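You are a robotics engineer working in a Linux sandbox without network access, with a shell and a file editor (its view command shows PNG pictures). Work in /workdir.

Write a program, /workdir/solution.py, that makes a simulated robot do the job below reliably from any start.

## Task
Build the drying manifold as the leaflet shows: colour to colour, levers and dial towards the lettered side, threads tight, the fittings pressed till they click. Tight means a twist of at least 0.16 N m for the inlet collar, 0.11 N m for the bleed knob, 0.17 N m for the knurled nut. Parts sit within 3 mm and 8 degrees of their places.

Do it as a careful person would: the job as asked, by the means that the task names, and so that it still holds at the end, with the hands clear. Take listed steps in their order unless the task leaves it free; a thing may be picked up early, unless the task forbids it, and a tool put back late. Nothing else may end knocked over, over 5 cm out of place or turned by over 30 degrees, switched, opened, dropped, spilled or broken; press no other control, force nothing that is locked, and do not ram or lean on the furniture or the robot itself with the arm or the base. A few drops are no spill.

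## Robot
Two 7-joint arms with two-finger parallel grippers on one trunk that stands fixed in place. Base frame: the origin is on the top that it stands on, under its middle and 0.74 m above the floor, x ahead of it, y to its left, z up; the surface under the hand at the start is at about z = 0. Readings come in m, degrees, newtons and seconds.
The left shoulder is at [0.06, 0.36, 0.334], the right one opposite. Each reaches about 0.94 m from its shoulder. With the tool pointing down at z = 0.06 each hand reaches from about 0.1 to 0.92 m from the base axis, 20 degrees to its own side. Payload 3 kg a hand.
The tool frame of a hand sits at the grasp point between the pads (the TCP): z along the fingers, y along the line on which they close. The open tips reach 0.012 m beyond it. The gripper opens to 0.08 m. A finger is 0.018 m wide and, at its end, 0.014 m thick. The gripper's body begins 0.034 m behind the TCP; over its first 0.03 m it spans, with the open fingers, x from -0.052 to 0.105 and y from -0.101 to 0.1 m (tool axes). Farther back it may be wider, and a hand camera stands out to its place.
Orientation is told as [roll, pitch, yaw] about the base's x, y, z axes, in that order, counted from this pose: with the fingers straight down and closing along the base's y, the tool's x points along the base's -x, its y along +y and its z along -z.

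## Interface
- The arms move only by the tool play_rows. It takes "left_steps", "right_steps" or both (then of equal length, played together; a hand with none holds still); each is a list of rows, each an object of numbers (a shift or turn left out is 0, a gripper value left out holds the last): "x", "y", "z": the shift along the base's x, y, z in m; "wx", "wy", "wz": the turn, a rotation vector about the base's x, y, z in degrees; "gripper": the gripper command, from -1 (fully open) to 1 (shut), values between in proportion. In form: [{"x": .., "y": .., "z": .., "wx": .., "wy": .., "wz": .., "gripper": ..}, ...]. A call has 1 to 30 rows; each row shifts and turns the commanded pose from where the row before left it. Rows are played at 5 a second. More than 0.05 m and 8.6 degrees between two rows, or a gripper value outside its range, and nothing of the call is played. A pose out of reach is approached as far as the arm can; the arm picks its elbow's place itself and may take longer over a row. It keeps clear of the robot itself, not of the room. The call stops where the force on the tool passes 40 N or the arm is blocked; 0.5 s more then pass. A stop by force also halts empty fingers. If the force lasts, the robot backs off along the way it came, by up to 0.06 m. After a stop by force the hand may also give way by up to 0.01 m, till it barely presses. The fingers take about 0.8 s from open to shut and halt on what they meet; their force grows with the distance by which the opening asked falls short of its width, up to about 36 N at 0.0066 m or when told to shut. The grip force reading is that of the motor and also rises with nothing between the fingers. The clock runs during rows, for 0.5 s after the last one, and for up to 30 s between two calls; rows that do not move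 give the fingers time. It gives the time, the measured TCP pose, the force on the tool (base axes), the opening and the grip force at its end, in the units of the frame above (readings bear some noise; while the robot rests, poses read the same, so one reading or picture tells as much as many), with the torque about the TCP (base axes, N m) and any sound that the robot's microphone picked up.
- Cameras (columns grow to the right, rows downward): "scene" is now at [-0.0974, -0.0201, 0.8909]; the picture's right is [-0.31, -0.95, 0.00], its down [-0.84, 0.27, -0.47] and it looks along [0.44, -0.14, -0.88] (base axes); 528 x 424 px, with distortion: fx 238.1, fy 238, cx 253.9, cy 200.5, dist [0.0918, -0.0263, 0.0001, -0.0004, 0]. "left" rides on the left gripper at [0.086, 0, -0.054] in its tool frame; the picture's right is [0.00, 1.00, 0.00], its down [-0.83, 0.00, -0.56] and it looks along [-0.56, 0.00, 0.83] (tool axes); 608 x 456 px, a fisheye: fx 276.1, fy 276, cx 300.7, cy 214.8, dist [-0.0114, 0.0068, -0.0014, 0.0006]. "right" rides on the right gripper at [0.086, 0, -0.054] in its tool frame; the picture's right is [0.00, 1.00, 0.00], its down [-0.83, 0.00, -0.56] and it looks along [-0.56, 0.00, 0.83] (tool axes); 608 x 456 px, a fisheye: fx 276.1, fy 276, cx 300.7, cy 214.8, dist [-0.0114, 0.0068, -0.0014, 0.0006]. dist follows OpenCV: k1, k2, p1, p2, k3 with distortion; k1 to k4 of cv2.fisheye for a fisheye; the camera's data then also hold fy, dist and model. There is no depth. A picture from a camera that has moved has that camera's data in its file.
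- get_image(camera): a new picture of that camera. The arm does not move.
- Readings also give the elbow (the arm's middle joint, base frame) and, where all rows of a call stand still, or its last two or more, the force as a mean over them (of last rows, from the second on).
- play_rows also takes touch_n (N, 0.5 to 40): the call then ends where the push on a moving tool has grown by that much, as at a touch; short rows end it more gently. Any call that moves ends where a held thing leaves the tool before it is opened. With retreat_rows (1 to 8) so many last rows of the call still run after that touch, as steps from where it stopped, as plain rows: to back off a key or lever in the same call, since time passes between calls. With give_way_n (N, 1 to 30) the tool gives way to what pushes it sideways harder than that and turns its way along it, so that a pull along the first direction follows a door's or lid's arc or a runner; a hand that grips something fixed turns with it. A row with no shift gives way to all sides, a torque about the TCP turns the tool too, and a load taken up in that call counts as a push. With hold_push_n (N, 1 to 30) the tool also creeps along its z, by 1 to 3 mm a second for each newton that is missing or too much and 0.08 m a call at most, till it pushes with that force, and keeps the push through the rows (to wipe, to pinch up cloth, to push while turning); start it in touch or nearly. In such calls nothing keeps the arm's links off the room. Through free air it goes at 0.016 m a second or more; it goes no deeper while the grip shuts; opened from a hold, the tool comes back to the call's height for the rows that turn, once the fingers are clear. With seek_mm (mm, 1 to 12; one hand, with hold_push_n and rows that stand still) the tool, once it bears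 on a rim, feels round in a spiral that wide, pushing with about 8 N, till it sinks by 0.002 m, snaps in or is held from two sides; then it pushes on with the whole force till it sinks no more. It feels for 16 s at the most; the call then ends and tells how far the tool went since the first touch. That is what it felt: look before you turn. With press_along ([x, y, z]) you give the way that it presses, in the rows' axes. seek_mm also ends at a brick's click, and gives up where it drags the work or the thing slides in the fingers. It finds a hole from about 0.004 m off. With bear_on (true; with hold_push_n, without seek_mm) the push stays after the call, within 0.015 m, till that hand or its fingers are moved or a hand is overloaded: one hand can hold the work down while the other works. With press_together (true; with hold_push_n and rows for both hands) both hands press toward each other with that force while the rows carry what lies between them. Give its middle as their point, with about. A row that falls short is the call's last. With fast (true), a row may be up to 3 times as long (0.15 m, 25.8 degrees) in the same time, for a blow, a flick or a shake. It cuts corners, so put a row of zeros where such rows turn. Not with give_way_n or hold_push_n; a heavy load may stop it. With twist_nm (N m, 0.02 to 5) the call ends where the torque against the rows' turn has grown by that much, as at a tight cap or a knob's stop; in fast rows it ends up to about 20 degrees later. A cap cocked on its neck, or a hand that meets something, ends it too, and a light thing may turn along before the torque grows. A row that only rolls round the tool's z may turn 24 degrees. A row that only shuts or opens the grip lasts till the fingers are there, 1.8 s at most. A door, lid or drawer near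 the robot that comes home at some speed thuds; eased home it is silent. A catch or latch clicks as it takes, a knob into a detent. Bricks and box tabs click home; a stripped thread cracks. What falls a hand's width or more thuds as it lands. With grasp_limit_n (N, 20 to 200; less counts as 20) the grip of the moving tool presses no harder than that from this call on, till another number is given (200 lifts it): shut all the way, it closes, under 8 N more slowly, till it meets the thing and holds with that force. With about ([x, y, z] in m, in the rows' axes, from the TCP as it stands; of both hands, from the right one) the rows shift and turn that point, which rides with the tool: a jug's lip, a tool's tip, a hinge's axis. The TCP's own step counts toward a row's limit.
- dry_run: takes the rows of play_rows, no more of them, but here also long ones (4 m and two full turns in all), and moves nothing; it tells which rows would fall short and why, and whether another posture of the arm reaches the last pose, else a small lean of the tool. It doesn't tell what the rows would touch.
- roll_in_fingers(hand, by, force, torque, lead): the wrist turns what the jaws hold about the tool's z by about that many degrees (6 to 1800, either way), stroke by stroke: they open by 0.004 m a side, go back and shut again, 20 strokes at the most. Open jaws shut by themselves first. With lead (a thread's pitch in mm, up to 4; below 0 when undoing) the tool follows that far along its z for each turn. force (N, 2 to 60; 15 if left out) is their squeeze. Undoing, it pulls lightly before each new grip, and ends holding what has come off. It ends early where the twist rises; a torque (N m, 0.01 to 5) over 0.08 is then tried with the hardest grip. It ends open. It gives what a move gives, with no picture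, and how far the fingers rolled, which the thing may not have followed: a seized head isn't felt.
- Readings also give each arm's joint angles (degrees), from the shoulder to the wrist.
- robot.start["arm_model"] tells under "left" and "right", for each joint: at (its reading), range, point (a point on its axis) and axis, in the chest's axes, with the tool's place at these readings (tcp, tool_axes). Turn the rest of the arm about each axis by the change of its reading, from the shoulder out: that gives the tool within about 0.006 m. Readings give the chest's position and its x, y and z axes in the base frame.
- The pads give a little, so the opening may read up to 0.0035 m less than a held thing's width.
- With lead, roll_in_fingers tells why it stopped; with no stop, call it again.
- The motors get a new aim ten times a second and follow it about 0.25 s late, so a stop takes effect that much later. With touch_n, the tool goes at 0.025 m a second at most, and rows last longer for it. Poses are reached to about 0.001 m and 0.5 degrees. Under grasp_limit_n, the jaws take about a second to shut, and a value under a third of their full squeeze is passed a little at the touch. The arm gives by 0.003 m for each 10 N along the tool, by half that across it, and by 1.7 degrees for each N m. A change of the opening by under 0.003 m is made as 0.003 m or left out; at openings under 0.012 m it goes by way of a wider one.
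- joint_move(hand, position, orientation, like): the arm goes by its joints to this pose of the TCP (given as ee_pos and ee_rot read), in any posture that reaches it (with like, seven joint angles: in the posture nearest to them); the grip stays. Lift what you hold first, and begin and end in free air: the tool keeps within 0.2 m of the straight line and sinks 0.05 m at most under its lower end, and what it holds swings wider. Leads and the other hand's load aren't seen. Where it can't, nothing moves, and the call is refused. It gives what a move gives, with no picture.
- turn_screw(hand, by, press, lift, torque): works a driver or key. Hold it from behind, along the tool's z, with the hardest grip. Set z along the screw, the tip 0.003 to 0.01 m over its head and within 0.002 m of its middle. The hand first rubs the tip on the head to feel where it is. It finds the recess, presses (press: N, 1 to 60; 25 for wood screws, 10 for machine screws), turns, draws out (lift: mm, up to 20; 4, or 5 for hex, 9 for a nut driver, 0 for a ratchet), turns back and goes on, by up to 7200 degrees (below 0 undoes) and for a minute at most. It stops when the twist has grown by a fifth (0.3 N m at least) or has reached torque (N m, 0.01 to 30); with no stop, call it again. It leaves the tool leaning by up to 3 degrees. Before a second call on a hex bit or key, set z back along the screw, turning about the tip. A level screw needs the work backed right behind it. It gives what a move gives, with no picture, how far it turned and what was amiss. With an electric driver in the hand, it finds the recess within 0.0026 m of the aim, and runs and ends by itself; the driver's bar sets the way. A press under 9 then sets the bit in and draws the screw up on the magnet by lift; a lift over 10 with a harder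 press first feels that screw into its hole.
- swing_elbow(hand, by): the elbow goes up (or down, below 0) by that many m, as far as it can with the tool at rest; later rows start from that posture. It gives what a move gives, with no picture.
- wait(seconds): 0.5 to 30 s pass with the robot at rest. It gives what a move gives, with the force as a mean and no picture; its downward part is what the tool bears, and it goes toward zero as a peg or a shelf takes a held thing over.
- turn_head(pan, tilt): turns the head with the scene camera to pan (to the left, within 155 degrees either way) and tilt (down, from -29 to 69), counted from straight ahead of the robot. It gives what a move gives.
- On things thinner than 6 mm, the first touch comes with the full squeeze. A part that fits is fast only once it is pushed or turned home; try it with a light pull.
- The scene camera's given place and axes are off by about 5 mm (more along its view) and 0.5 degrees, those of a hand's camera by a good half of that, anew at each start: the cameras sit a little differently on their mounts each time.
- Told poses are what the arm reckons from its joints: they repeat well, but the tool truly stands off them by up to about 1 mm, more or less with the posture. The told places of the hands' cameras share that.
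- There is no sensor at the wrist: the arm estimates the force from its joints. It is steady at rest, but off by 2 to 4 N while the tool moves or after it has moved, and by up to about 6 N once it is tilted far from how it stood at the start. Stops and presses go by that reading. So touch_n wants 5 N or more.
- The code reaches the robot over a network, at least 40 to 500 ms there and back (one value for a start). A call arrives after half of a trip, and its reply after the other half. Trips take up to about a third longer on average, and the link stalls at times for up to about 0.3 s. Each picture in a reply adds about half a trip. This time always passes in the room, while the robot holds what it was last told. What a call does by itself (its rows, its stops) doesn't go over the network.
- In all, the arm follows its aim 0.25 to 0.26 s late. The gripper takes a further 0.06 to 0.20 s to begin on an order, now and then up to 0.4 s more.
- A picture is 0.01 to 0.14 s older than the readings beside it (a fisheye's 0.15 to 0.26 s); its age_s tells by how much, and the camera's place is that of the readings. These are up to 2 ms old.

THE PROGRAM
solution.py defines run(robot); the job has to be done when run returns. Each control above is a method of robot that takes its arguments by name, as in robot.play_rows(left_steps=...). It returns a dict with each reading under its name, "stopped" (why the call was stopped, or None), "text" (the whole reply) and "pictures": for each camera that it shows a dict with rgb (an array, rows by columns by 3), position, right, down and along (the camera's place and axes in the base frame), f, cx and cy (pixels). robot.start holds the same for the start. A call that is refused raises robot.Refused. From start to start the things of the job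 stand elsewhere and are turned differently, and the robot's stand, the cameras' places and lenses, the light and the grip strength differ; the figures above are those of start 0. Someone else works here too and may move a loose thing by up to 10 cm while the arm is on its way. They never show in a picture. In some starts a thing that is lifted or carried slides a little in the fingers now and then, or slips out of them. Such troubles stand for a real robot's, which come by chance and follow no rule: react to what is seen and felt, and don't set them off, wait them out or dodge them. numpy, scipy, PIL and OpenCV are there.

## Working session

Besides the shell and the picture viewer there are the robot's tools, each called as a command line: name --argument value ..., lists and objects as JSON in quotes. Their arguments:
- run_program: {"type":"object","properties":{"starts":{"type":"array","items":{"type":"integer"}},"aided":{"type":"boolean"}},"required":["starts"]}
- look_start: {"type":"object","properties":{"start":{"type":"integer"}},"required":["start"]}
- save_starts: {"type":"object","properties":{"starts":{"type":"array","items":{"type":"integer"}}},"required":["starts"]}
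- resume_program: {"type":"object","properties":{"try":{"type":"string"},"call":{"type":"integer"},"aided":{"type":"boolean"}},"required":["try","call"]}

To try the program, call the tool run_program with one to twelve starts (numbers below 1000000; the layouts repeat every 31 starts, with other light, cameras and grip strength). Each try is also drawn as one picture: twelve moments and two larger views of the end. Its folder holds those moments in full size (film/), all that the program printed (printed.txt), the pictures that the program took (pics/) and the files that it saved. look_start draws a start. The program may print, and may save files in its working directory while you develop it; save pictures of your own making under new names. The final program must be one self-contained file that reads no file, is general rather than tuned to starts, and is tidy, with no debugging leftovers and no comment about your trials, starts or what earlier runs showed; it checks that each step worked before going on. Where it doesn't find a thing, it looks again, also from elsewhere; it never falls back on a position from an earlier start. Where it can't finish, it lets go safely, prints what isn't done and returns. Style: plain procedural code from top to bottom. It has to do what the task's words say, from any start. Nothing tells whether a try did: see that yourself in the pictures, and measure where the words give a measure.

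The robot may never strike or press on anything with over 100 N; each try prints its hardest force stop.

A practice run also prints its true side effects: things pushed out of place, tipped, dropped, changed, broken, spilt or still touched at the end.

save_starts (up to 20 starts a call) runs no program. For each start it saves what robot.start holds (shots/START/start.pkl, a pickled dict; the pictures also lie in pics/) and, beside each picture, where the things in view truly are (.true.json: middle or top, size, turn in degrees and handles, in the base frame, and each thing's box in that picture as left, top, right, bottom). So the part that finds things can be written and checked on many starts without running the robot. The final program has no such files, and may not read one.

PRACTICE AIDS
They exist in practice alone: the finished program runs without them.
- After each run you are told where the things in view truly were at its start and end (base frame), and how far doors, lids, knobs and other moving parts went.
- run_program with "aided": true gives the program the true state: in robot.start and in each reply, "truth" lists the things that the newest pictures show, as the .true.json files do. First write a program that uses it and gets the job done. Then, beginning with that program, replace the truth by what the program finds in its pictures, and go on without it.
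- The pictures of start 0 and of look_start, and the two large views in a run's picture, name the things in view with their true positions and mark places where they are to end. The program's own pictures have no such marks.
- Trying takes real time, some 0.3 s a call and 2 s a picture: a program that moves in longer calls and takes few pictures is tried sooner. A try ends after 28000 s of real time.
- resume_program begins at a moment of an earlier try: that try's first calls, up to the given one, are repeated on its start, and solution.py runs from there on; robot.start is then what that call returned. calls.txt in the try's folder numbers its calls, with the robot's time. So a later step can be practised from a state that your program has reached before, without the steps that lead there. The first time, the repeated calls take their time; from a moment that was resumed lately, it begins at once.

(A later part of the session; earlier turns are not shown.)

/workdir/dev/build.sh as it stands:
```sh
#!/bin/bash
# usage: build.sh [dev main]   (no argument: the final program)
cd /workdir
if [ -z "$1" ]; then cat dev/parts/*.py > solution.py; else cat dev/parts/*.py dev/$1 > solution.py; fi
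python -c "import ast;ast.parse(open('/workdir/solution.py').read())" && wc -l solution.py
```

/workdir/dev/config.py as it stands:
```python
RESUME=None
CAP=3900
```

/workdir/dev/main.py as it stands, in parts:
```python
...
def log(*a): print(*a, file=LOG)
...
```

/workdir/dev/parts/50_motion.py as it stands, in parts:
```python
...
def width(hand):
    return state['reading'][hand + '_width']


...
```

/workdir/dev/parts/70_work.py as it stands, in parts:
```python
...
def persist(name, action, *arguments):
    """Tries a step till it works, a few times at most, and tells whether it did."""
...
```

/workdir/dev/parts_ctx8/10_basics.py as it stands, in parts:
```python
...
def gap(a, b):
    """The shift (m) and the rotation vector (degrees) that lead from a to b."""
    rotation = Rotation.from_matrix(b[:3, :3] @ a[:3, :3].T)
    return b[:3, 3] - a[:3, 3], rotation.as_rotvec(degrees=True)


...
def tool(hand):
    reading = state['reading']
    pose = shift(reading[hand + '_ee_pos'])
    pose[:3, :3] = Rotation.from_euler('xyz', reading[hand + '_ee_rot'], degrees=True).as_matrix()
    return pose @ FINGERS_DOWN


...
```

```bash
cd /workdir
cat > dev/exp_body.py <<'EOF'
def go(k, P, robot):
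    g = globals(); _wind = g['wind']; _command = g['command']; ctx = {}
    def command(name, **a):
        r = _command(name, **a)
        if ctx.get('m') is not None:
            h = ctx['h']; o, t = gap(ctx['m'], tool(h)); rows = a.get(h + '_steps', [])
            short = [f'{x}: {y}' for x, y in r.items() if x.startswith('row ')]
            log(f"      w {len(rows)} rows off {o * 1000} turn {t} f{r[h + '_ft_force']} w{width(h) * 1000:.1f} j7 {r[h + '_joint angles'][6]} {short or ''} t{r['t']:.1f}")
        return r
    def wind(part, middle, *a):
        ctx.update(m=middle, h=part['hand'])
        try: return _wind(part, middle, *a)
        finally: ctx['m'] = None
    g.update(wind=wind, command=command)
    for i in ((1,) if k in (3, 7) else (5,)):
        persist(P[i]['kind'], mount, P[i])
go(k, P, robot)
EOF
printf 'RESUME=None\nCAP=900\n' > dev/config.py; dev/build.sh exp1.py
```

```text
1871 solution.py
```

run_program --starts '[3,7,13,17,19,20]' --aided true

```text
start 3: the program ran to its end; ended at 141 s after 77 calls; force stops 0; side effects: none; picture: runs/027_start3/film.png
truly, at the start (base frame, m): manifold block middle [0.405, -0.18, 0.04], turned -90.0 degrees; pleated filter middle [0.45, 0.03, 0.03], turned 149.0 degrees; hanging eye middle [0.267, -0.129, 0.037], turned 55.0 degrees; inlet collar middle [0.473, 0.105, 0.034], turned -90.0 degrees; knurled nut middle [0.235, -0.221, 0.019], turned -174.0 degrees; knurled nut middle [0.195, -0.136, 0.019], turned -118.0 degrees; bleed knob middle [0.338, -0.474, 0.026], turned -90.0 degrees; pressure gauge middle [0.493, -0.407, 0.018], turned 36.0 degrees; blanking stopper middle [0.237, 0.122, 0.019], turned 151.0 degrees; blanking stopper middle [0.557, 0.062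, 0.01], turned 72.0 degrees; red valve middle [0.295, 0.015, 0.017], turned -39.0 degrees; blue valve middle [0.389, 0.11, 0.036], turned -90.0 degrees; yellow valve middle [0.313, -0.233, 0.017], turned -89.0 degrees; green valve middle [0.389, 0.006, 0.036], turned -90.0 degrees; red hose tail middle [0.393, -0.474, 0.035], turned -90.0 degrees; blue hose tail middle [0.468, -0.352, 0.018], turned 160.0 degrees
truly, at the end (base frame, m): manifold block middle [0.405, -0.18, 0.04], turned -90.0 degrees; pleated filter middle [0.45, 0.03, 0.03], turned 149.0 degrees; hanging eye middle [0.267, -0.129, 0.037], turned 55.0 degrees; inlet collar middle [0.433, -0.068, 0.074], turned -94.0 degrees; knurled nut middle [0.235, -0.221, 0.019], turned -174.0 degrees; knurled nut middle [0.195, -0.136, 0.019], turned -118.0 degrees; bleed knob middle [0.338, -0.474, 0.026], turned -90.0 degrees; pressure gauge middle [0.494, -0.408, 0.018], turned 36.0 degrees; blanking stopper middle [0.237, 0.12, 0.019], turned -126.0 degrees; blanking stopper middle [0.557, 0.062, 0.01], turned 72.0 degrees; red valve middle [0.296, 0.015, 0.017], turned -39.0 degrees; blue valve middle [0.389, 0.11, 0.036], turned -90.0 degrees; yellow valve middle [0.313, -0.234, 0.017], turned -88.0 degrees; green valve middle [0.389, 0.006, 0.036], turned -90.0 degrees; red hose tail middle [0.393, -0.474, 0.035], turned -90.0 degrees; blue hose tail middle [0.468, -0.348, 0.018], turned 89.0 degrees

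start 7: the program ran to its end; ended at 144 s after 74 calls; force stops 0; side effects: none; picture: runs/027_start7/film.png
truly, at the start (base frame, m): manifold block middle [0.405, -0.18, 0.04], turned -90.0 degrees; pleated filter middle [0.444, 0.032, 0.03], turned -98.0 degrees; hanging eye middle [0.272, -0.244, 0.037], turned 178.0 degrees; inlet collar middle [0.473, 0.105, 0.034], turned -90.0 degrees; knurled nut middle [0.204, -0.133, 0.019], turned 70.0 degrees; knurled nut middle [0.246, -0.188, 0.019], turned 134.0 degrees; bleed knob middle [0.469, -0.398, 0.022], turned 80.0 degrees; pressure gauge middle [0.433, -0.419, 0.018], turned -175.0 degrees; blanking stopper middle [0.232, 0.116, 0.019], turned -77.0 degrees; blanking stopper middle [0.506, -0.044, 0.019], turned 11.0 degrees; red valve middle [0.294, 0.087, 0.018], turned -42.0 degrees; blue valve middle [0.389, 0.11, 0.036], turned -90.0 degrees; yellow valve middle [0.281, -0.012, 0.017], turned 149.0 degrees; green valve middle [0.603, 0.072, 0.008], turned -173.0 degrees; red hose tail middle [0.447, -0.489, 0.018], turned -112.0 degrees; blue hose tail middle [0.338, -0.37, 0.035], turned -90.0 degrees
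truly, at the end (base frame, m): manifold block middle [0.405, -0.18, 0.04], turned -90.0 degrees; pleated filter middle [0.444, 0.032, 0.03], turned -98.0 degrees; hanging eye middle [0.272, -0.244, 0.037], turned 178.0 degrees; inlet collar middle [0.433, -0.068, 0.074], turned -82.0 degrees; knurled nut middle [0.204, -0.133, 0.019], turned 70.0 degrees; knurled nut middle [0.246, -0.188, 0.019], turned 134.0 degrees; bleed knob middle [0.469, -0.398, 0.022], turned 80.0 degrees; pressure gauge middle [0.433, -0.419, 0.018], turned -175.0 degrees; blanking stopper middle [0.233, 0.116, 0.019], turned -77.0 degrees; blanking stopper middle [0.506, -0.044, 0.019], turned 11.0 degrees; red valve middle [0.295, 0.086, 0.017], turned -39.0 degrees; blue valve middle [0.389, 0.11, 0.036], turned -90.0 degrees; yellow valve middle [0.281, -0.012, 0.017], turned 149.0 degrees; green valve middle [0.603, 0.072, 0.008], turned -173.0 degrees; red hose tail middle [0.447, -0.489, 0.018], turned -112.0 degrees; blue hose tail middle [0.338, -0.37, 0.035], turned -90.0 degrees

start 13: the program ran to its end; ended at 225 s after 104 calls; force stops 0; side effects: none; picture: runs/027_start13/film.png
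truly, at the start (base frame, m): manifold block middle [0.405, -0.28, 0.04], turned -90.0 degrees; pleated filter middle [0.57, -0.005, 0.021], turned 4.0 degrees; hanging eye middle [0.258, -0.28, 0.037], turned -90.0 degrees; inlet collar middle [0.473, 0.005, 0.034], turned -90.0 degrees; knurled nut middle [0.202, -0.497, 0.019], turned -175.0 degrees; knurled nut middle [0.251, -0.405, 0.019], turned -75.0 degrees; bleed knob middle [0.338, -0.574, 0.026], turned -90.0 degrees; pressure gauge middle [0.393, -0.522, 0.045], turned -90.0 degrees; blanking stopper middle [0.296, -0.039, 0.019], turned -55.0 degrees; blanking stopper middle [0.494, -0.058, 0.019], turned 176.0 degrees; red valve middle [0.268, -0.09, 0.017], turned 69.0 degrees; blue valve middle [0.389, 0.01, 0.036], turned -90.0 degrees; yellow valve middle [0.221, 0.006, 0.017], turned 105.0 degrees; green valve middle [0.542, 0.028, 0.008], turned -1.0 degrees; red hose tail middle [0.428, -0.493, 0.017], turned -169.0 degrees; blue hose tail middle [0.439, -0.572, 0.017], turned -89.0 degrees
truly, at the end (base frame, m): manifold block middle [0.405, -0.279, 0.04], turned -90.0 degrees; pleated filter middle [0.57, -0.005, 0.021], turned 4.0 degrees; hanging eye middle [0.258, -0.28, 0.037], turned -90.0 degrees; inlet collar middle [0.473, 0.005, 0.034], turned -90.0 degrees; knurled nut middle [0.251, -0.405, 0.019], turned -75.0 degrees; bleed knob middle [0.433, -0.405, 0.05], turned -83.0 degrees; pressure gauge middle [0.393, -0.522, 0.045], turned -90.0 degrees; blanking stopper middle [0.296, -0.039, 0.019], turned -54.0 degrees; blanking stopper middle [0.494, -0.058, 0.019], turned 176.0 degrees; red valve middle [0.269, -0.09, 0.017], turned 70.0 degrees; blue valve middle [0.389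, 0.01, 0.036], turned -90.0 degrees; yellow valve middle [0.221, 0.006, 0.017], turned 106.0 degrees; green valve middle [0.542, 0.028, 0.008], turned -1.0 degrees; red hose tail middle [0.428, -0.493, 0.018], turned -169.0 degrees; blue hose tail middle [0.44, -0.572, 0.018], turned -89.0 degrees; yellow hose tail middle [0.502, -0.372, 0.018], turned 106.0 degrees

start 17: the program ran to its end; ended at 310 s after 138 calls; force stops 0; side effects: none; picture: runs/027_start17/film.png
truly, at the start (base frame, m): manifold block middle [0.373, -0.173, 0.04], turned 92.0 degrees; pleated filter middle [0.493, -0.005, 0.03], turned -8.0 degrees; hanging eye middle [0.251, -0.46, 0.037], turned -135.0 degrees; inlet collar middle [0.473, 0.105, 0.034], turned -90.0 degrees; knurled nut middle [0.246, -0.13, 0.019], turned -104.0 degrees; knurled nut middle [0.136, -0.118, 0.01], turned -126.0 degrees; bleed knob middle [0.467, -0.373, 0.022], turned -36.0 degrees; pressure gauge middle [0.481, -0.468, 0.018], turned 142.0 degrees; blanking stopper middle [0.26, 0.094, 0.019], turned 136.0 degrees; blanking stopper middle [0.546, 0.11, 0.01], turned -14.0 degrees; red valve middle [0.256, -0.229, 0.017], turned -169.0 degrees; blue valve middle [0.544, 0.068, 0.01], turned 175.0 degrees; yellow valve middle [0.266, -0.079, 0.017], turned -7.0 degrees; green valve middle [0.389, 0.006, 0.036], turned -90.0 degrees; red hose tail middle [0.422, -0.461, 0.017], turned -169.0 degrees; blue hose tail middle [0.465, -0.268, 0.017], turned 121.0 degrees
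truly, at the end (base frame, m): manifold block middle [0.373, -0.169, 0.04], turned 92.0 degrees; pleated filter middle [0.495, -0.003, 0.03], turned -9.0 degrees; hanging eye middle [0.251, -0.456, 0.037], turned -135.0 degrees; inlet collar middle [0.476, 0.108, 0.034], turned -90.0 degrees; knurled nut middle [0.248, -0.126, 0.019], turned -104.0 degrees; knurled nut middle [0.136, -0.118, 0.01], turned -126.0 degrees; bleed knob middle [0.341, -0.044, 0.05], turned -45.0 degrees; pressure gauge middle [0.481, -0.465, 0.018], turned 142.0 degrees; blanking stopper middle [0.262, 0.098, 0.019], turned 136.0 degrees; blanking stopper middle [0.547, 0.112, 0.01], turned 76.0 degrees; red valve middle [0.257, -0.226, 0.017], turned -169.0 degrees; blue valve middle [0.55, 0.067, 0.008], turned -5.0 degrees; yellow valve middle [0.268, -0.076, 0.017], turned -7.0 degrees; green valve middle [0.391, 0.009, 0.036], turned -90.0 degrees; red hose tail middle [0.423, -0.458, 0.018], turned -169.0 degrees; blue hose tail middle [0.466, -0.266, 0.018], turned 121.0 degrees
knob: the fingers did not close on it

start 19: the program ran to its end; ended at 297 s after 132 calls; force stops 0; side effects: none; picture: runs/027_start19/film.png
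truly, at the start (base frame, m): manifold block middle [0.405, 0.02, 0.04], turned -90.0 degrees; pleated filter middle [0.486, 0.32, 0.03], turned -173.0 degrees; hanging eye middle [0.292, -0.267, 0.037], turned 86.0 degrees; inlet collar middle [0.594, 0.286, 0.025], turned -57.0 degrees; knurled nut middle [0.122, -0.074, 0.01], turned 91.0 degrees; knurled nut middle [0.255, 0.041, 0.019], turned 29.0 degrees; bleed knob middle [0.489, -0.251, 0.022], turned -177.0 degrees; pressure gauge middle [0.474, -0.18, 0.018], turned 127.0 degrees; blanking stopper middle [0.271, 0.148, 0.019], turned 107.0 degrees; blanking stopper middle [0.499, 0.242, 0.019], turned -179.0 degrees; red valve middle [0.295, 0.099, 0.017], turned 86.0 degrees; blue valve middle [0.459, 0.265, 0.017], turned 171.0 degrees; yellow valve middle [0.236, 0.278, 0.017], turned -114.0 degrees; green valve middle [0.429, 0.199, 0.018], turned 158.0 degrees; red hose tail middle [0.425, -0.25, 0.017], turned 170.0 degrees; blue hose tail middle [0.338, -0.17, 0.035], turned -90.0 degrees
truly, at the end (base frame, m): manifold block middle [0.403, 0.022, 0.04], turned -91.0 degrees; pleated filter middle [0.486, 0.322, 0.03], turned -173.0 degrees; hanging eye middle [0.294, -0.266, 0.037], turned 86.0 degrees; inlet collar middle [0.594, 0.286, 0.025], turned -57.0 degrees; knurled nut middle [0.122, -0.074, 0.01], turned 91.0 degrees; knurled nut middle [0.256, 0.042, 0.019], turned 29.0 degrees; bleed knob middle [0.428, -0.104, 0.05], turned -166.0 degrees; pressure gauge middle [0.476, -0.179, 0.018], turned 127.0 degrees; blanking stopper middle [0.272, 0.149, 0.019], turned 107.0 degrees; blanking stopper middle [0.5, 0.244, 0.019], turned -179.0 degrees; red valve middle [0.296, 0.101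, 0.017], turned 87.0 degrees; blue valve middle [0.459, 0.267, 0.017], turned 172.0 degrees; yellow valve middle [0.236, 0.28, 0.017], turned -113.0 degrees; green valve middle [0.429, 0.202, 0.018], turned 159.0 degrees; red hose tail middle [0.426, -0.248, 0.018], turned 170.0 degrees; blue hose tail middle [0.34, -0.169, 0.035], turned -90.0 degrees
knob: the fingers did not close on it

start 20: the program ran to its end; ended at 218 s after 104 calls; force stops 1, the hardest at 40 N; side effects: none; picture: runs/027_start20/film.png
truly, at the start (base frame, m): manifold block middle [0.405, -0.18, 0.04], turned -90.0 degrees; pleated filter middle [0.478, 0.025, 0.03], turned -90.0 degrees; hanging eye middle [0.258, -0.18, 0.037], turned -90.0 degrees; inlet collar middle [0.635, 0.08, 0.025], turned 90.0 degrees; knurled nut middle [0.153, -0.129, 0.01], turned 39.0 degrees; knurled nut middle [0.2, -0.402, 0.019], turned 50.0 degrees; bleed knob middle [0.44, -0.375, 0.022], turned 111.0 degrees; pressure gauge middle [0.458, -0.461, 0.018], turned 17.0 degrees; blanking stopper middle [0.254, -0.009, 0.019], turned 109.0 degrees; blanking stopper middle [0.433, 0.033, 0.019], turned 79.0 degrees; red valve middle [0.29, 0.113, 0.017], turned -20.0 degrees; blue valve middle [0.441, 0.12, 0.017], turned -22.0 degrees; yellow valve middle [0.303, -0.143, 0.017], turned -101.0 degrees; green valve middle [0.389, 0.006, 0.036], turned -90.0 degrees; red hose tail middle [0.503, -0.367, 0.018], turned 156.0 degrees; blue hose tail middle [0.426, -0.457, 0.018], turned 74.0 degrees
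truly, at the end (base frame, m): manifold block middle [0.406, -0.179, 0.04], turned -90.0 degrees; pleated filter middle [0.479, 0.025, 0.03], turned -90.0 degrees; hanging eye middle [0.259, -0.18, 0.037], turned -90.0 degrees; inlet collar middle [0.635, 0.08, 0.025], turned 90.0 degrees; knurled nut middle [0.153, -0.129, 0.01], turned 39.0 degrees; bleed knob middle [0.434, -0.305, 0.05], turned 65.0 degrees; pressure gauge middle [0.46, -0.461, 0.018], turned 17.0 degrees; blanking stopper middle [0.253, -0.01, 0.019], turned -166.0 degrees; blanking stopper middle [0.432, 0.033, 0.019], turned 163.0 degrees; red valve middle [0.291, 0.112, 0.017], turned -19.0 degrees; blue valve middle [0.442, 0.12, 0.017], turned -22.0 degrees; yellow valve middle [0.303, -0.143, 0.017], turned -100.0 degrees; green valve middle [0.39, 0.006, 0.036], turned -90.0 degrees; red hose tail middle [0.5, -0.369, 0.018], turned -152.0 degrees; blue hose tail middle [0.426, -0.457, 0.018], turned 158.0 degrees; yellow hose tail middle [0.499, -0.421, 0.018], turned -140.0 degrees
```

```bash
cd /workdir && for s in 19 17; do echo "## $s"; grep "^      w\|!!\|screwed" runs/027_start$s/log.txt | cut -c7-150 | head -34; done; python dev/lg.py 027_start20 | grep -B5 -A3 40N | cut -c1-220
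```

```text
## 19
w 2 rows off [-0.1 -0.3 -0.1] turn [-0.2  0.1  0. ] f[0.2, -1.1, 1.3] w34.6 j7 39.1  t67.6
w 5 rows off [ 0.4 -0.3  0.1] turn [ 0.2 -0.4 59.9] f[1.6, -2.1, 0.8] w25.1 j7 -13.4  t70.1
w 8 rows off [ 0.4 -0.4 -0.4] turn [ -0.2  -0.4 -60. ] f[0.6, -3.2, -0.6] w25.1 j7 91.8  t73.0
w 2 rows off [0.3 0.9 0.6] turn [ -0.   -0.2 -60. ] f[-0.6, -1.1, -0.3] w33.8 j7 91.5  t74.4
w 8 rows off [-0.2 -0.3 -0.6] turn [-0.1 -0.1 60.1] f[1.1, -0.8, 0.8] w25.1 j7 -13.5  t77.5
w 8 rows off [-0.2 -0.2 -1.1] turn [ -0.1  -0.  -60. ] f[1.8, 0.7, -1.1] w25.1 j7 90.9  t81.1
w 2 rows off [-0.1 -0.2 -0.2] turn [ -0.1  -0.  -60. ] f[0.6, -0.8, -0.2] w33.8 j7 90.9  t83.3
w 8 rows off [-0.1 -0.1  0.2] turn [-0.2 -0.  60. ] f[1.0, -0.8, -0.3] w25.1 j7 -13.6  t86.8
w 8 rows off [-0.1 -0.1 -0.4] turn [ -0.2   0.1 -60. ] f[-0.1, -0.1, -0.3] w25.1 j7 90.6  t89.2
w 2 rows off [-0.1 -0.1 -0.4] turn [ -0.2   0.1 -60. ] f[0.2, -0.2, -0.3] w34.2 j7 90.5  t90.7
w 8 rows off [-0.  -0.1  0.1] turn [-0.  0. 60.] f[0.5, -0.3, 0.6] w25.1 j7 -14.2  t93.8
w 8 rows off [-0.  -0.4 -0.4] turn [  0.   0. -60.] f[1.5, -0.3, 0.6] w25.1 j7 90.4  t97.0
w 2 rows off [-0.  -0.3  0.5] turn [  0.   0. -60.] f[1.2, -0.9, 0.6] w33.8 j7 90.4  t99.2
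w 8 rows off [-0.   0.1 -0.4] turn [-0.2  0.3 59.9] f[-0.2, -0.1, -0.4] w25.1 j7 -13.9  t102.3
w 8 rows off [-0.  -0.6 -1.1] turn [  0.2   0.3 -60.5] f[-0.3, -2.1, 0.0] w25.1 j7 90.2  t104.7
w 2 rows off [0.1 0.3 0.2] turn [  0.2   0.3 -60. ] f[0.0, 0.2, -0.2] w33.8 j7 89.9  t106.6
w 8 rows off [-0.1 -0.2  0.1] turn [-0.   0.  59.9] f[1.5, 0.3, 1.8] w25.1 j7 -14.0  t110.0
w 8 rows off [-0.2 -0.6 -0.5] turn [  0.    0.  -59.9] f[-0.3, 0.1, 0.9] w25.1 j7 90.3  t112.4
w 2 rows off [-0.2 -0.6 -0.6] turn [  0.    0.  -59.9] f[-0.2, 0.2, 1.0] w33.8 j7 90.3  t113.9
w 8 rows off [0.2 0.9 0.3] turn [ 0.1 -0.  59.9] f[2.3, -0.6, -0.6] w24.7 j7 -14.2  t117.2
w 8 rows off [ 0.1 -1.  -0.3] turn [ -0.1  -0.2 -60.4] f[1.5, -5.4, 0.3] w24.7 j7 90.9  t119.7
w 2 rows off [ 0.2 -1.  -0.3] turn [ -0.1  -0.2 -60.6] f[0.6, 0.7, 0.3] w33.8 j7 91.0  t121.5
w 8 rows off [0.2 1.5 0.6] turn [-0.2  0.1 60.5] f[2.5, -2.4, 0.8] w24.7 j7 -14.4  t124.6
w 8 rows off [ 0.2 -1.7  0.3] turn [ -0.1   0.2 -60.2] f[-0.7, -9.4, 1.4] w24.7 j7 90.2  t127.1
w 2 rows off [ 0.2 -1.7  0.3] turn [ -0.    0.1 -60.3] f[0.2, 0.4, -0.2] w34.6 j7 90.3  t129.0
w 8 rows off [0.2 2.5 0.1] turn [ 0.   0.1 60.8] f[2.8, -0.9, 0.5] w25.1 j7 -14.7  t132.1
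w 8 rows off [-0.7 -0.1 -0.4] turn [ -0.2  -0.1 -59.3] f[0.8, -11.1, -0.3] w24.7 j7 90.1  t134.9
w 2 rows off [-0.7 -0.1 -0.4] turn [ -0.1  -0.1 -59. ] f[1.4, -0.3, -0.2] w33.8 j7 89.8  t136.9
w 8 rows off [-1.2  4.   1. ] turn [ 0.2  0.  59.8] f[-4.0, 2.5, 3.0] w24.7 j7 -14.0  t140.1
b: the fingers did not close on it
w 2 rows off [-0.2 -0.1 -0.1] turn [ 0.1 -0.2 -0. ] f[-0.9, -0.2, 0.0] w34.6 j7 -4.8  t194.5
w 5 rows off [0.4 0.8 0.6] turn [-0.4  0.  60.1] f[1.4, 1.7, 1.3] w25.1 j7 -57.0  t197.0
w 8 rows off [-0.2  1.  -0.2] turn [ -0.1   0.3 -60.1] f[-0.4, 3.3, 0.7] w25.1 j7 46.0  t199.4
w 2 rows off [-0.2  1.  -0.2] turn [ -0.1   0.4 -60.3] f[-0.3, -0.9, 0.5] w33.8 j7 46.2  t201.3
## 17
w 2 rows off [ 0.4 -0.5 -0.3] turn [ 0.1 -0.4  0. ] f[0.4, -0.4, -0.7] w34.6 j7 61.5  t66.7
w 5 rows off [-0.6  0.3 -0.5] turn [-0.3  0.1 59.9] f[0.8, -0.9, 0.0] w24.8 j7 8.7  t69.1
w 8 rows off [-0.8  0.8 -0.9] turn [  0.2   0.3 -60.5] f[-3.1, 2.2, -0.8] w24.8 j7 112.5  t71.6
w 2 rows off [ 0.   0.4 -0.1] turn [  0.2   0.3 -60. ] f[0.3, -0.4, -2.2] w33.8 j7 111.9  t73.1
w 8 rows off [-0.7  0.2 -0.5] turn [ 0.1 -0.1 59.8] f[-0.9, 0.7, 2.0] w25.0 j7 5.5  t76.2
w 8 rows off [-0.7  0.2 -1. ] turn [ -0.1  -0.1 -60.4] f[-1.8, 1.2, 0.2] w25.0 j7 110.7  t78.6
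w 2 rows off [-0.2  0.1  0.5] turn [ -0.1  -0.1 -60. ] f[-0.6, -0.8, -0.2] w34.0 j7 110.1  t80.1
w 8 rows off [-0.6  0.2 -0.5] turn [-0.1  0.  59.9] f[-0.4, 0.5, 0.5] w25.2 j7 4.6  t83.2
w 8 rows off [-0.5  0.1 -1. ] turn [ -0.1   0.1 -60.4] f[-3.0, 2.3, -0.2] w25.2 j7 109.4  t85.6
w 2 rows off [-0.4  0.2 -1. ] turn [ -0.1   0.1 -60.6] f[1.0, -0.5, -0.8] w34.2 j7 109.6  t87.5
w 8 rows off [-0.4  0.1  0.4] turn [-0.1  0.1 60.5] f[-1.4, -0.8, -0.4] w24.8 j7 2.7  t90.6
w 8 rows off [-0.3  0.3 -0.1] turn [  0.1   0.2 -59.3] f[-2.8, 1.6, -0.7] w24.8 j7 107.4  t93.1
w 2 rows off [ 0.7 -0.   0.6] turn [  0.1   0.2 -59.3] f[1.0, 0.6, 0.2] w33.8 j7 107.3  t94.6
w 8 rows off [-0.4 -0.   0.1] turn [ 0.1  0.1 59.7] f[1.7, -0.7, 0.1] w24.8 j7 2.7  t97.8
w 8 rows off [-0.4  0.4 -0.4] turn [  0.2  -0.1 -60.3] f[-0.2, -0.9, 0.0] w24.8 j7 108.3  t100.3
w 2 rows off [-0.3  0.3 -0.3] turn [  0.2  -0.1 -60.3] f[0.0, -0.6, -0.2] w33.8 j7 108.3  t101.8
w 8 rows off [-0.2 -0.1  0.7] turn [ 0.4 -0.  60.1] f[1.3, -0.6, -1.4] w24.8 j7 2.7  t104.8
w 8 rows off [-0.2  0.4  0.2] turn [  0.2  -0.3 -60.2] f[-2.3, 3.7, 0.8] w24.8 j7 109.2  t107.3
w 2 rows off [-0.2  0.4  0.2] turn [  0.2  -0.3 -60.3] f[-0.9, -1.6, 0.9] w33.8 j7 109.3  t109.2
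w 8 rows off [-0.1 -0.9  0.4] turn [-0.2 -0.5 60.6] f[-1.1, -0.4, 0.8] w24.8 j7 2.9  t112.3
w 8 rows off [-0.3  0.9 -0.1] turn [ -0.4  -0.1 -59.9] f[-0.5, 3.0, -1.0] w24.8 j7 108.2  t114.8
w 2 rows off [-0.3  1.  -0.1] turn [ -0.5  -0.1 -59.9] f[0.3, -0.5, -0.8] w33.8 j7 108.2  t116.7
w 8 rows off [-0.1 -1.6 -0. ] turn [-0.3  0.2 60.6] f[-2.1, 1.1, -0.3] w24.7 j7 1.5  t120.0
w 8 rows off [ 0.1  0.4 -0.5] turn [  0.2   0.4 -59.5] f[0.7, 8.1, -0.7] w24.7 j7 106.0  t122.4
w 2 rows off [ 0.1  0.4 -0.5] turn [  0.1   0.3 -59.6] f[0.4, -0.6, -0.5] w34.6 j7 106.1  t124.3
w 8 rows off [ 0.6 -2.2  0.8] turn [ 0.1 -0.2 59.8] f[0.6, 1.1, 0.1] w24.8 j7 1.3  t127.6
w 8 rows off [ 0.4 -0.5  0.2] turn [  0.   -0.1 -60.3] f[0.3, 7.7, 0.5] w24.8 j7 107.1  t130.5
w 2 rows off [ 0.5 -0.5  0.2] turn [ -0.1  -0.1 -60.5] f[1.5, -0.4, 1.2] w33.8 j7 107.3  t132.3
w 8 rows off [ 0.2 -1.7 -0.1] turn [-0.2  0.1 60.1] f[2.7, -1.4, -1.4] w24.8 j7 0.9  t135.6
w 8 rows off [ 0.4 -1.1 -0.3] turn [  0.    0.2 -59.9] f[2.2, 3.5, 0.5] w24.8 j7 105.8  t138.1
w 2 rows off [ 0.5 -1.1 -0.3] turn [  0.    0.2 -60.1] f[0.7, -0.5, 0.3] w33.8 j7 106.0  t140.0
w 8 rows off [-0.1 -0.7  1. ] turn [-0.1  0.1 60.4] f[2.4, -1.7, -1.9] w24.8 j7 0.2  t143.3
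w 8 rows off [ 0.  -1.9  0.2] turn [  0.3  -0.1 -60. ] f[1.4, -4.4, -0.2] w24.8 j7 106.2  t146.1
w 2 rows off [ 0.  -1.9  0.1] turn [  0.4  -0.1 -60.2] f[0.3, -0.3, -0.8] w33.8 j7 106.3  t148.0
== mount 5 knob call 4 t 11 real 3
 confirm knob pic2 n2 0.79 at [439.3 -374.7 22.] tilt 0 err [-0.7 0.3 0.] tt 0
 take knob right top w26 o40 cost 0.0 lean 0
 taken pic3 w24.8
 regard after pic4 0.23 at [431.9 -303.5 117.7] tilt 0 err [-0.1 -0.5 -0.3] tt 0
 #25 r row 6: 40N p[434.1 -304.2 78.2] f[-2.6, 0.6, 2.9] w24.4
 #26 r hp7 p[433.7 -304.5 76.1] f[-4.3, 0.5, 7.6] w24.4
 entered rise 9.3
 #27 r hp4, give_way_n: 4 p[433.8 -304.5 76.1] f[-3.1, 1.2, 4.3] w24.4
```

```bash
cd /workdir && sed -n '233,242p;266,274p' runs/026_start109/calls.txt | tr '\n' ';'; echo; sed -n '358,366p;390,397p' runs/026_start123/calls.txt | tr '\n' ';'; echo; grep "^      w" runs/027_start3/log.txt | cut -c7-150 | head -12; python dev/lg.py 026_start109 -t | grep -A12 "regain collar" | tail -22 | cut -c1-150
```

```text
233 525.0 s play_rows;234 528.3 s play_rows;235 530.5 s play_rows;236 532.1 s play_rows;237 534.9 s play_rows;238 537.1 s play_rows;239 538.8 s play_rows;240 542.0 s play_rows;241 543.2 s play_rows;242 544.6 s play_rows;266 596.3 s play_rows;267 597.5 s play_rows;268 598.7 s play_rows;269 599.7 s play_rows;270 601.7 s play_rows;271 602.9 s play_rows;272 603.7 s play_rows;273 604.5 s play_rows;274 604.6 s dry_run;
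358 797.3 s play_rows;359 800.6 s play_rows;360 802.7 s play_rows;361 804.3 s play_rows;362 807.6 s play_rows;363 809.8 s play_rows;364 811.3 s play_rows;365 814.1 s play_rows;366 815.3 s play_rows;390 869.1 s play_rows;391 870.3 s play_rows;392 871.4 s play_rows;393 872.4 s play_rows;394 874.1 s play_rows;395 875.3 s play_rows;396 876.0 s play_rows;397 876.8 s play_rows;
w 2 rows off [ 0.5 -0.   0.2] turn [-0.1  0.3  0. ] f[0.0, -0.4, 0.9] w41.8 j7 28.3  t54.5
w 5 rows off [-0.7  0.4 -0.2] turn [ 0.2 -0.1 60.3] f[-1.1, 1.2, 0.6] w32.8 j7 82.6  t56.9
w 8 rows off [-0.5  0.3 -0.4] turn [ 0.1 -0.2 12.5] f[-2.0, -0.4, 1.6] w32.8 j7 40.2  t58.3
w 2 rows off [-0.5  0.3 -0.5] turn [ 0.1 -0.2 12.5] f[-1.3, -0.6, 1.4] w41.8 j7 40.1  t59.5
w 3 rows off [-0.   0.2  0.1] turn [ 0.2 -0.2 11.6] f[-1.8, 1.0, 1.8] w32.8 j7 39.4  t60.8
w 4 rows off [-0.  -0.1 -0.1] turn [  0.1  -0.2 -12.4] f[0.0, 0.4, 0.6] w32.8 j7 18.4  t62.2
w 2 rows off [-0.  -0.1 -0.1] turn [  0.1  -0.2 -12.4] f[0.4, 0.2, 0.4] w41.8 j7 18.4  t63.5
w 6 rows off [-0.7  0.1 -0.2] turn [-0.3  0.3 60.2] f[-3.8, 1.6, 1.9] w32.8 j7 82.0  t65.9
w 8 rows off [-0.7 -0.  -0.8] turn [  0.1   0.6 -59.7] f[-2.5, 0.4, 0.2] w32.8 j7 -24.1  t68.0
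w 2 rows off [ 0.3 -0.6  0.3] turn [  0.2   0.3 -59.8] f[-1.0, -0.1, -0.2] w41.8 j7 -24.1  t69.2
w 8 rows off [-0.3  0.9 -0. ] turn [ 0.  -0.  59.8] f[0.3, 0.1, 0.8] w32.8 j7 82.5  t72.0
w 8 rows off [-0.5 -0.4 -0.6] turn [ -0.2  -0.4 -60.5] f[1.4, -2.6, 1.5] w32.8 j7 -25.0  t74.1
 #256 joint_move r hand: right, position: [0.33, -0.68, 0.33], orientation: [0, 0, -30], like: [-20.0, -25.0, -28.0, 142.0, -13.0, 61.0, -9.0] p[330. 
 #262 l row 3: touch p[434.5 -69.8 97.1] f[-1.4, -0.8, 1.4] m0.17 w42.7
 taken pic48 w32.8
 #265 l row 5: touch p[434.8 -69.1 97.3] f[-1.2, -1.3, 1.0] m0.15 w32.8
 #266 l hp4, give_way_n: 4 p[434.8 -69.1 97.2] f[-2.1, -0.2, 3.6] m0.14 w32.8
!! collar: the fingers did not close on it
 release rise 0.0
 #280 joint_move l hand: left, position: [0.33, 0.68, 0.33], orientation: [0, 0, 30], like: [-20.0, -25.0, -28.0, 142.0, -13.0, 61.0, -9.0] p[330.1 68
== mount 1 collar call 282 t 616 real 961
 regain collar askew 0.0 clicked False
 inspect pic50 0.55 rise -0.5 at [435.2 -67.6 73.8] tilt 0 err [0.2 1.4 -3.2] tt 0
 take collar left top w34 o43 cost 0.0 lean 0
 #292 joint_move r hand: right, position: [0.33, -0.68, 0.33], orientation: [0, 0, -30], like: [-20.0, -25.0, -28.0, 142.0, -13.0, 61.0, -9.0] p[330.3
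 #299 l row 3: touch p[434.5 -68.9 96.9] f[-1.1, -2.4, 1.6] m0.07 w42.8
 taken pic51 w32.6
 #302 l row 4: touch p[434.7 -69.7 97.2] f[-0.1, -2.1, 0.1] m0.02 w32.6
 #303 l hp4, give_way_n: 4 p[434.8 -69.7 97.3] f[-1.8, -0.4, 4.9] m0.02 w32.6
 #308 l twist_nm: 0.3 left hand out of reach, approached as far as the arm can: row 6 (row 6: joint 7 at its end (1 is at the shoulder); short by 0.0 
 #311 l twist_nm: 0.3 left hand out of reach, approached as far as the arm can: row 6 (row 6: joint 7 at its end (1 is at the shoulder); short by 0.0 
 #314 l twist_nm: 0.3 left hand out of reach, approached as far as the arm can: row 6 (row 6: joint 7 at its end (1 is at the shoulder); short by 0.0 
 #317 l twist_nm: 0.3 left hand out of reach, approached as far as the arm can: row 6 (row 6: joint 7 at its end (1 is at the shoulder); short by 0.0 
 #320 l twist_nm: 0.2 p[436. -68.8 103.2] f[-3.6, -2.0, -0.2] m-0.04 w32.6
```

```bash
cd /workdir && python dev/lg.py 026_start116 | grep -v "dry)" | awk '/^== mount 4/{p=1} p' | head -24 | cut -c1-250; grep -m12 "dry_run" runs/026_start116/log.txt | cut -c1-220; grep "dry_run" runs/026_start116/log.txt | sed 's/[0-9.]\+/N/g' | sort | uniq -c | sort -rn | head -5
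```

```text
== mount 4 nut call 334 t 647 real 1039
 confirm nut pic41 n2 0.82 at [205.6 -351. 18.6] tilt 0 err [0.6 -1. -0.4] tt 0
== free 4 nut call 342 t 662 real 1048
 take nut left top w25 o39 cost 2.5 lean 30
 taken pic42 w24.2
 put down nut w24.2
 #357 l row 4: touch p[254.7 0.4 33.2] f[-0.7, 0.6, 0.9] w24.2
 release rise -43.8
!! nut: the arm cannot rise
!! nut: the arm cannot rise
!! nut: the arm cannot rise
!! nut: the arm cannot rise
!! nut: the arm cannot rise
!! nut: the arm cannot rise
!! nut: the arm cannot rise
!! letting go: the arm cannot rise
!! letting go: the arm cannot rise
!! letting go: the arm cannot rise
!! letting go: the arm cannot rise
!! letting go: the arm cannot rise
!! letting go: the arm cannot rise
!! letting go: the arm cannot rise
!! Not done: nut, knob, gauge, stopper, stopper, red valve, blue valve, yellow valve, green valve, red tail, blue tail, yellow tail, green tail
cpu 115
   dry_run: left hand would fall short: row 5, 6 (row 5: the arm would meet the other arm; short by 0.03 m and 5.0 degrees; another posture of the arm reaches the
   dry_run: left hand would fall short: row 7, 8 (row 7: the arm would meet the other arm; short by 0.008 m and 4.0 degrees; another posture of the arm reaches th
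   dry_run: left hand would fall short: row 1 (row 1: joint 5, 6, 7 at its end (1 is at the shoulder); short by 0.16 m and 0.0 degrees; another posture of the arm
   dry_run: left hand would fall short: row 1 (row 1: joint 5, 6, 7 at its end (1 is at the shoulder); short by 0.038 m and 0.0 degrees; another posture of the ar
   dry_run: left hand would fall short: row 1 (row 1: joint 5, 6 at its end (1 is at the shoulder); short by 0.038 m and 18.0 degrees; another posture of the arm 
   dry_run: left hand would fall short: row 1 (row 1: joint 5, 6, 7 at its end (1 is at the shoulder); short by 0.039 m and 19.0 degrees; another posture of the a
   dry_run: left hand would fall short: row 1 (row 1: joint 5, 6, 7 at its end (1 is at the shoulder); short by 0.038 m and 15.0 degrees; another posture of the a
   dry_run: left hand would fall short: row 1 (row 1: joint 5, 6, 7 at its end (1 is at the shoulder); short by 0.039 m and 24.0 degrees; another posture of the a
   dry_run: left hand would fall short: row 1 (row 1: joint 5, 6, 7 at its end (1 is at the shoulder); short by 0.037 m and 23.0 degrees; another posture of the a
   dry_run: left hand would fall short: row 1 (row 1: joint 5, 6, 7 at its end (1 is at the shoulder); short by 0.054 m and 0.0 degrees; another posture of the ar
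   dry_run: left hand would fall short: row 1 (row 1: joint 5, 6 at its end (1 is at the shoulder); short by 0.054 m and 18.0 degrees; another posture of the arm 
   dry_run: left hand would fall short: row 1 (row 1: joint 5, 6, 7 at its end (1 is at the shoulder); short by 0.054 m and 18.0 degrees; another posture of the a
   1937    dry_run: left hand would fall short: row N (row N: joint N, N at its end (N is at the shoulder); short by N m and N degrees; another posture of the arm 
   1828    dry_run: left hand would fall short: row N (row N: joint N, N at its end (N is at the shoulder); short by N m and N degrees; another posture of the arm r
    195    dry_run: left hand would fall short: row N (row N: joint N, N at its end (N is at the shoulder); short by N m and N degrees; another posture of the arm re
     22    dry_run: left hand would fall short: row N (row N: joint N, N, N at its end (N is at the shoulder); short by N m and N degrees; another posture of the a
      7    dry_run: left hand would fall short: row N (row N: joint N, N, N at its end (N is at the shoulder); short by N m and N degrees; another posture of the ar
```

```bash
cd /workdir && python dev/lg.py 026_start99 | awk '/^== mount 3/{p=1} p' | head -50 | cut -c1-200; awk '/^== mount 3/{p=1} p' runs/026_start99/log.txt | grep -m6 dry_run | cut -c1-250
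```

```text
== mount 3 nut call 312 t 726 real 1163
 #315 joint_move l hand: left, position: [0.33, 0.68, 0.33], orientation: [0, 0, 30], like: [-20.0, -25.0, -28.0, 142.0, -13.0, 61.0, -9.0] p[329.9 680.2 330.2] f[0.8, -0.6, 1.8] w25.7
 confirm nut pic56 n2 0.57 at [145.2 -435.5 9.6] tilt 0 err [1.2 -0.5 -0.4] tt 0
== free 3 nut call 321 t 757 real 1184
 take nut right top w25 o39 cost 3.8 lean 45
!! nut: out of reach
== mount 3 nut call 326 t 772 real 1194
 confirm nut pic58 n2 0.59 at [145.5 -435.7 9.6] tilt 0 err [1.5 -0.7 -0.4] tt 0
== free 3 nut call 332 t 786 real 1206
 take nut right top w25 o39 cost 4.8 lean 45
!! nut: out of reach
== mount 3 nut call 337 t 802 real 1215
 confirm nut pic60 n2 0.64 at [145.6 -435.4 9.6] tilt 0 err [1.6 -0.4 -0.4] tt 0
== free 3 nut call 343 t 816 real 1227
 take nut right top w25 o39 cost 9.8 lean 45
!! nut: out of reach
 #349 joint_move r hand: right, position: [0.33, -0.68, 0.33], orientation: [0, 0, -30], like: [-20.0, -25.0, -28.0, 142.0, -13.0, 61.0, -9.0] p[330.1 -679.9 330.2] f[0.4, -0.9, 1.0] w80.1
== mount 3 nut call 349 t 834 real 1238
 confirm nut pic62 n2 0.59 at [145.3 -435.4 9.6] tilt 0 err [1.3 -0.4 -0.4] tt 0
== free 3 nut call 355 t 848 real 1252
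 take nut right top w25 o39 cost 10.8 lean 45
!! nut: out of reach
survey [green valve 0.49] t 936 real 1353
== mount 3 nut call 394 t 936 real 1353
 confirm nut pic81 n2 0.64 at [145.3 -435.7 9.6] tilt 0 err [1.3 -0.7 -0.4] tt 0
== free 3 nut call 400 t 979 real 1375
 confirm nut pic83 n2 0.79 at [242.7 -501.4 18.6] tilt 0 err [0.7 -0.4 -0.4] tt 0
 take nut right top w25 o39 cost 2.5 lean 30
 taken pic84 w23.5
 put down nut w23.5
 release rise -52.8
 confirm nut pic86 n2 0.64 at [145.7 -435.7 9.6] tilt 0 err [1.7 -0.7 -0.4] tt 0
== free 3 nut call 430 t 1057 real 1432
!! nut: no hand can get at it
== mount 3 nut call 434 t 1072 real 1441
 confirm nut pic88 n2 0.65 at [145.6 -435.9 9.6] tilt 0 err [1.6 -0.9 -0.4] tt 0
== free 3 nut call 440 t 1085 real 1453
!! nut: no hand can get at it
 #445 joint_move r hand: right, position: [0.33, -0.68, 0.33], orientation: [0, 0, -30], like: [-20.0, -25.0, -28.0, 142.0, -13.0, 61.0, -9.0] p[330.5 -679.7 329.8] f[0.6, 1.3, 1.2] w79.7
== mount 3 nut call 445 t 1102 real 1462
 confirm nut pic90 n2 0.62 at [145.3 -435.6 9.6] tilt 0 err [1.3 -0.6 -0.4] tt 0
== free 3 nut call 451 t 1116 real 1475
!! nut: no hand can get at it
!! Not done: nut, nut, knob, gauge, stopper, stopper, red valve, blue valve, yellow valve, green valve, red tail, blue tail, yellow tail, green tail
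cpu 242
== end call 455 t 1133 real 1488
   dry_run: right hand would fall short: row 11 (row 11: the arm would meet the robot's body; short by 0.026 m and 0.0 degrees; no clear posture reaches the last 
   dry_run: right hand would fall short: row 12 (row 12: the arm would meet the robot's body; short by 0.024 m and 0.0 degrees; no clear posture reaches the last 
   dry_run: right hand would fall short: row 11 (row 11: the arm would meet the robot's body; short by 0.025 m and 0.0 degrees; no clear posture reaches the last 
   dry_run: right hand would fall short: row 12 (row 12: the arm would meet the robot's body; short by 0.025 m and 0.0 degrees; no clear posture reaches the last 
   dry_run: right hand would fall short: row 12 (row 12: the arm would meet the other arm; short by 0.086 m and 0.0 degrees; no clear posture reaches the last pos
```

```bash
cd /workdir && python dev/lg.py 026_start106 | awk '/green valve call/{p=1} p' | grep -v "joint_move" | head -42 | cut -c1-200; python dev/lg.py 026_start106 | grep -c "^== free"; python dev/lg.py 026_start106 | grep "^==" | awk '{print $2,$4,$5}' | uniq -c | tr '\n' ';'
```

```text
== mount 12 green valve call 1009 t 2030 real 2244
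 confirm green valve pic123 n2 0.77 at [545.9 27.9 8.5] tilt 90 err [-0.1 -0.1 0.5] tt 90
== free 12 green valve call 1016 t 2045 real 2252
 take green valve left foot w12 o26 cost 1.5 lean 0
 taken pic124 w10.6
 put down green valve w10.6
 #1047 l row 4: touch p[237.3 80.9 13.6] f[0.9, 0.0, 1.4] w10.6
 release rise -26.5
 confirm green valve pic126 n2 0.73 at [260.6 84.9 9.2] tilt 90 err [0.6 0.9 0.2] tt 90
== free 12 green valve call 1056 t 2109 real 2303
 take green valve right foot w12 o26 cost 0.0 lean 0
 taken pic127 w10.6
 put down green valve w10.6
 #1086 r row 4: touch p[237.4 -99.4 22.5] f[-0.9, 0.2, -0.7] w10.6
 release rise -17.5
 confirm green valve pic129 n2 0.77 at [258.4 -95.9 18.] tilt 90 err [0.4 0.1 0.] tt 90
== free 12 green valve call 1095 t 2164 real 2343
 take green valve left foot w12 o26 cost 0.0 lean 0
 taken pic130 w10.6
 put down green valve w10.6
 release rise -26.6
 confirm green valve pic132 n2 0.73 at [259.7 84.5 10.] tilt 90 err [0.7 0.5 -0.] tt 90
== free 12 green valve call 1134 t 2218 real 2388
 take green valve left foot w12 o26 cost 1.0 lean 0
 taken pic133 w10.6
 put down green valve w10.6
 release rise -17.5
 confirm green valve pic135 n2 0.78 at [259.8 -94. 18.2] tilt 90 err [-0.2 -0. 0.2] tt 90
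== free 12 green valve call 1173 t 2274 real 2435
 take green valve left foot w12 o26 cost 1.0 lean 0
 taken pic136 w10.6
 put down green valve w10.6
 release rise -17.4
 confirm green valve pic138 n2 0.75 at [236.5 -117. 17.5] tilt 90 err [-0.5 -0. 0.5] tt 90
== free 12 green valve call 1211 t 2323 real 2469
 take green valve left foot w12 o26 cost 0.0 lean 0
 taken pic139 w10.6
 put down green valve w10.6
 #1241 l row 4: touch p[238.4 81.2 13.1] f[-0.4, 0.0, -0.1] w10.6
 release rise -26.6
!! green valve: no hand can get at it
== mount 12 green valve call 1248 t 2376 real 2515
40
      1 free red tail;      1 free yellow tail;      1 mount filter call;      1 mount collar call;      1 mount eye call;      1 mount nut call;      1 free nut call;      1 mount nut call;      1 free nut call;      2 mount knob call;      1 mount gauge call;      2 mount stopper call;      1 free stopper call;      1 mount red valve;      1 mount blue valve;      1 mount yellow valve;      1 mount green valve;      6 free green valve;      1 mount green valve;      6 free green valve;      1 mount green valve;      6 free green valve;      1 mount green valve;      6 free green valve;      1 mount green valve;      6 free green valve;      1 mount green valve;      5 free green valve;      1 end 2481 t;
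```

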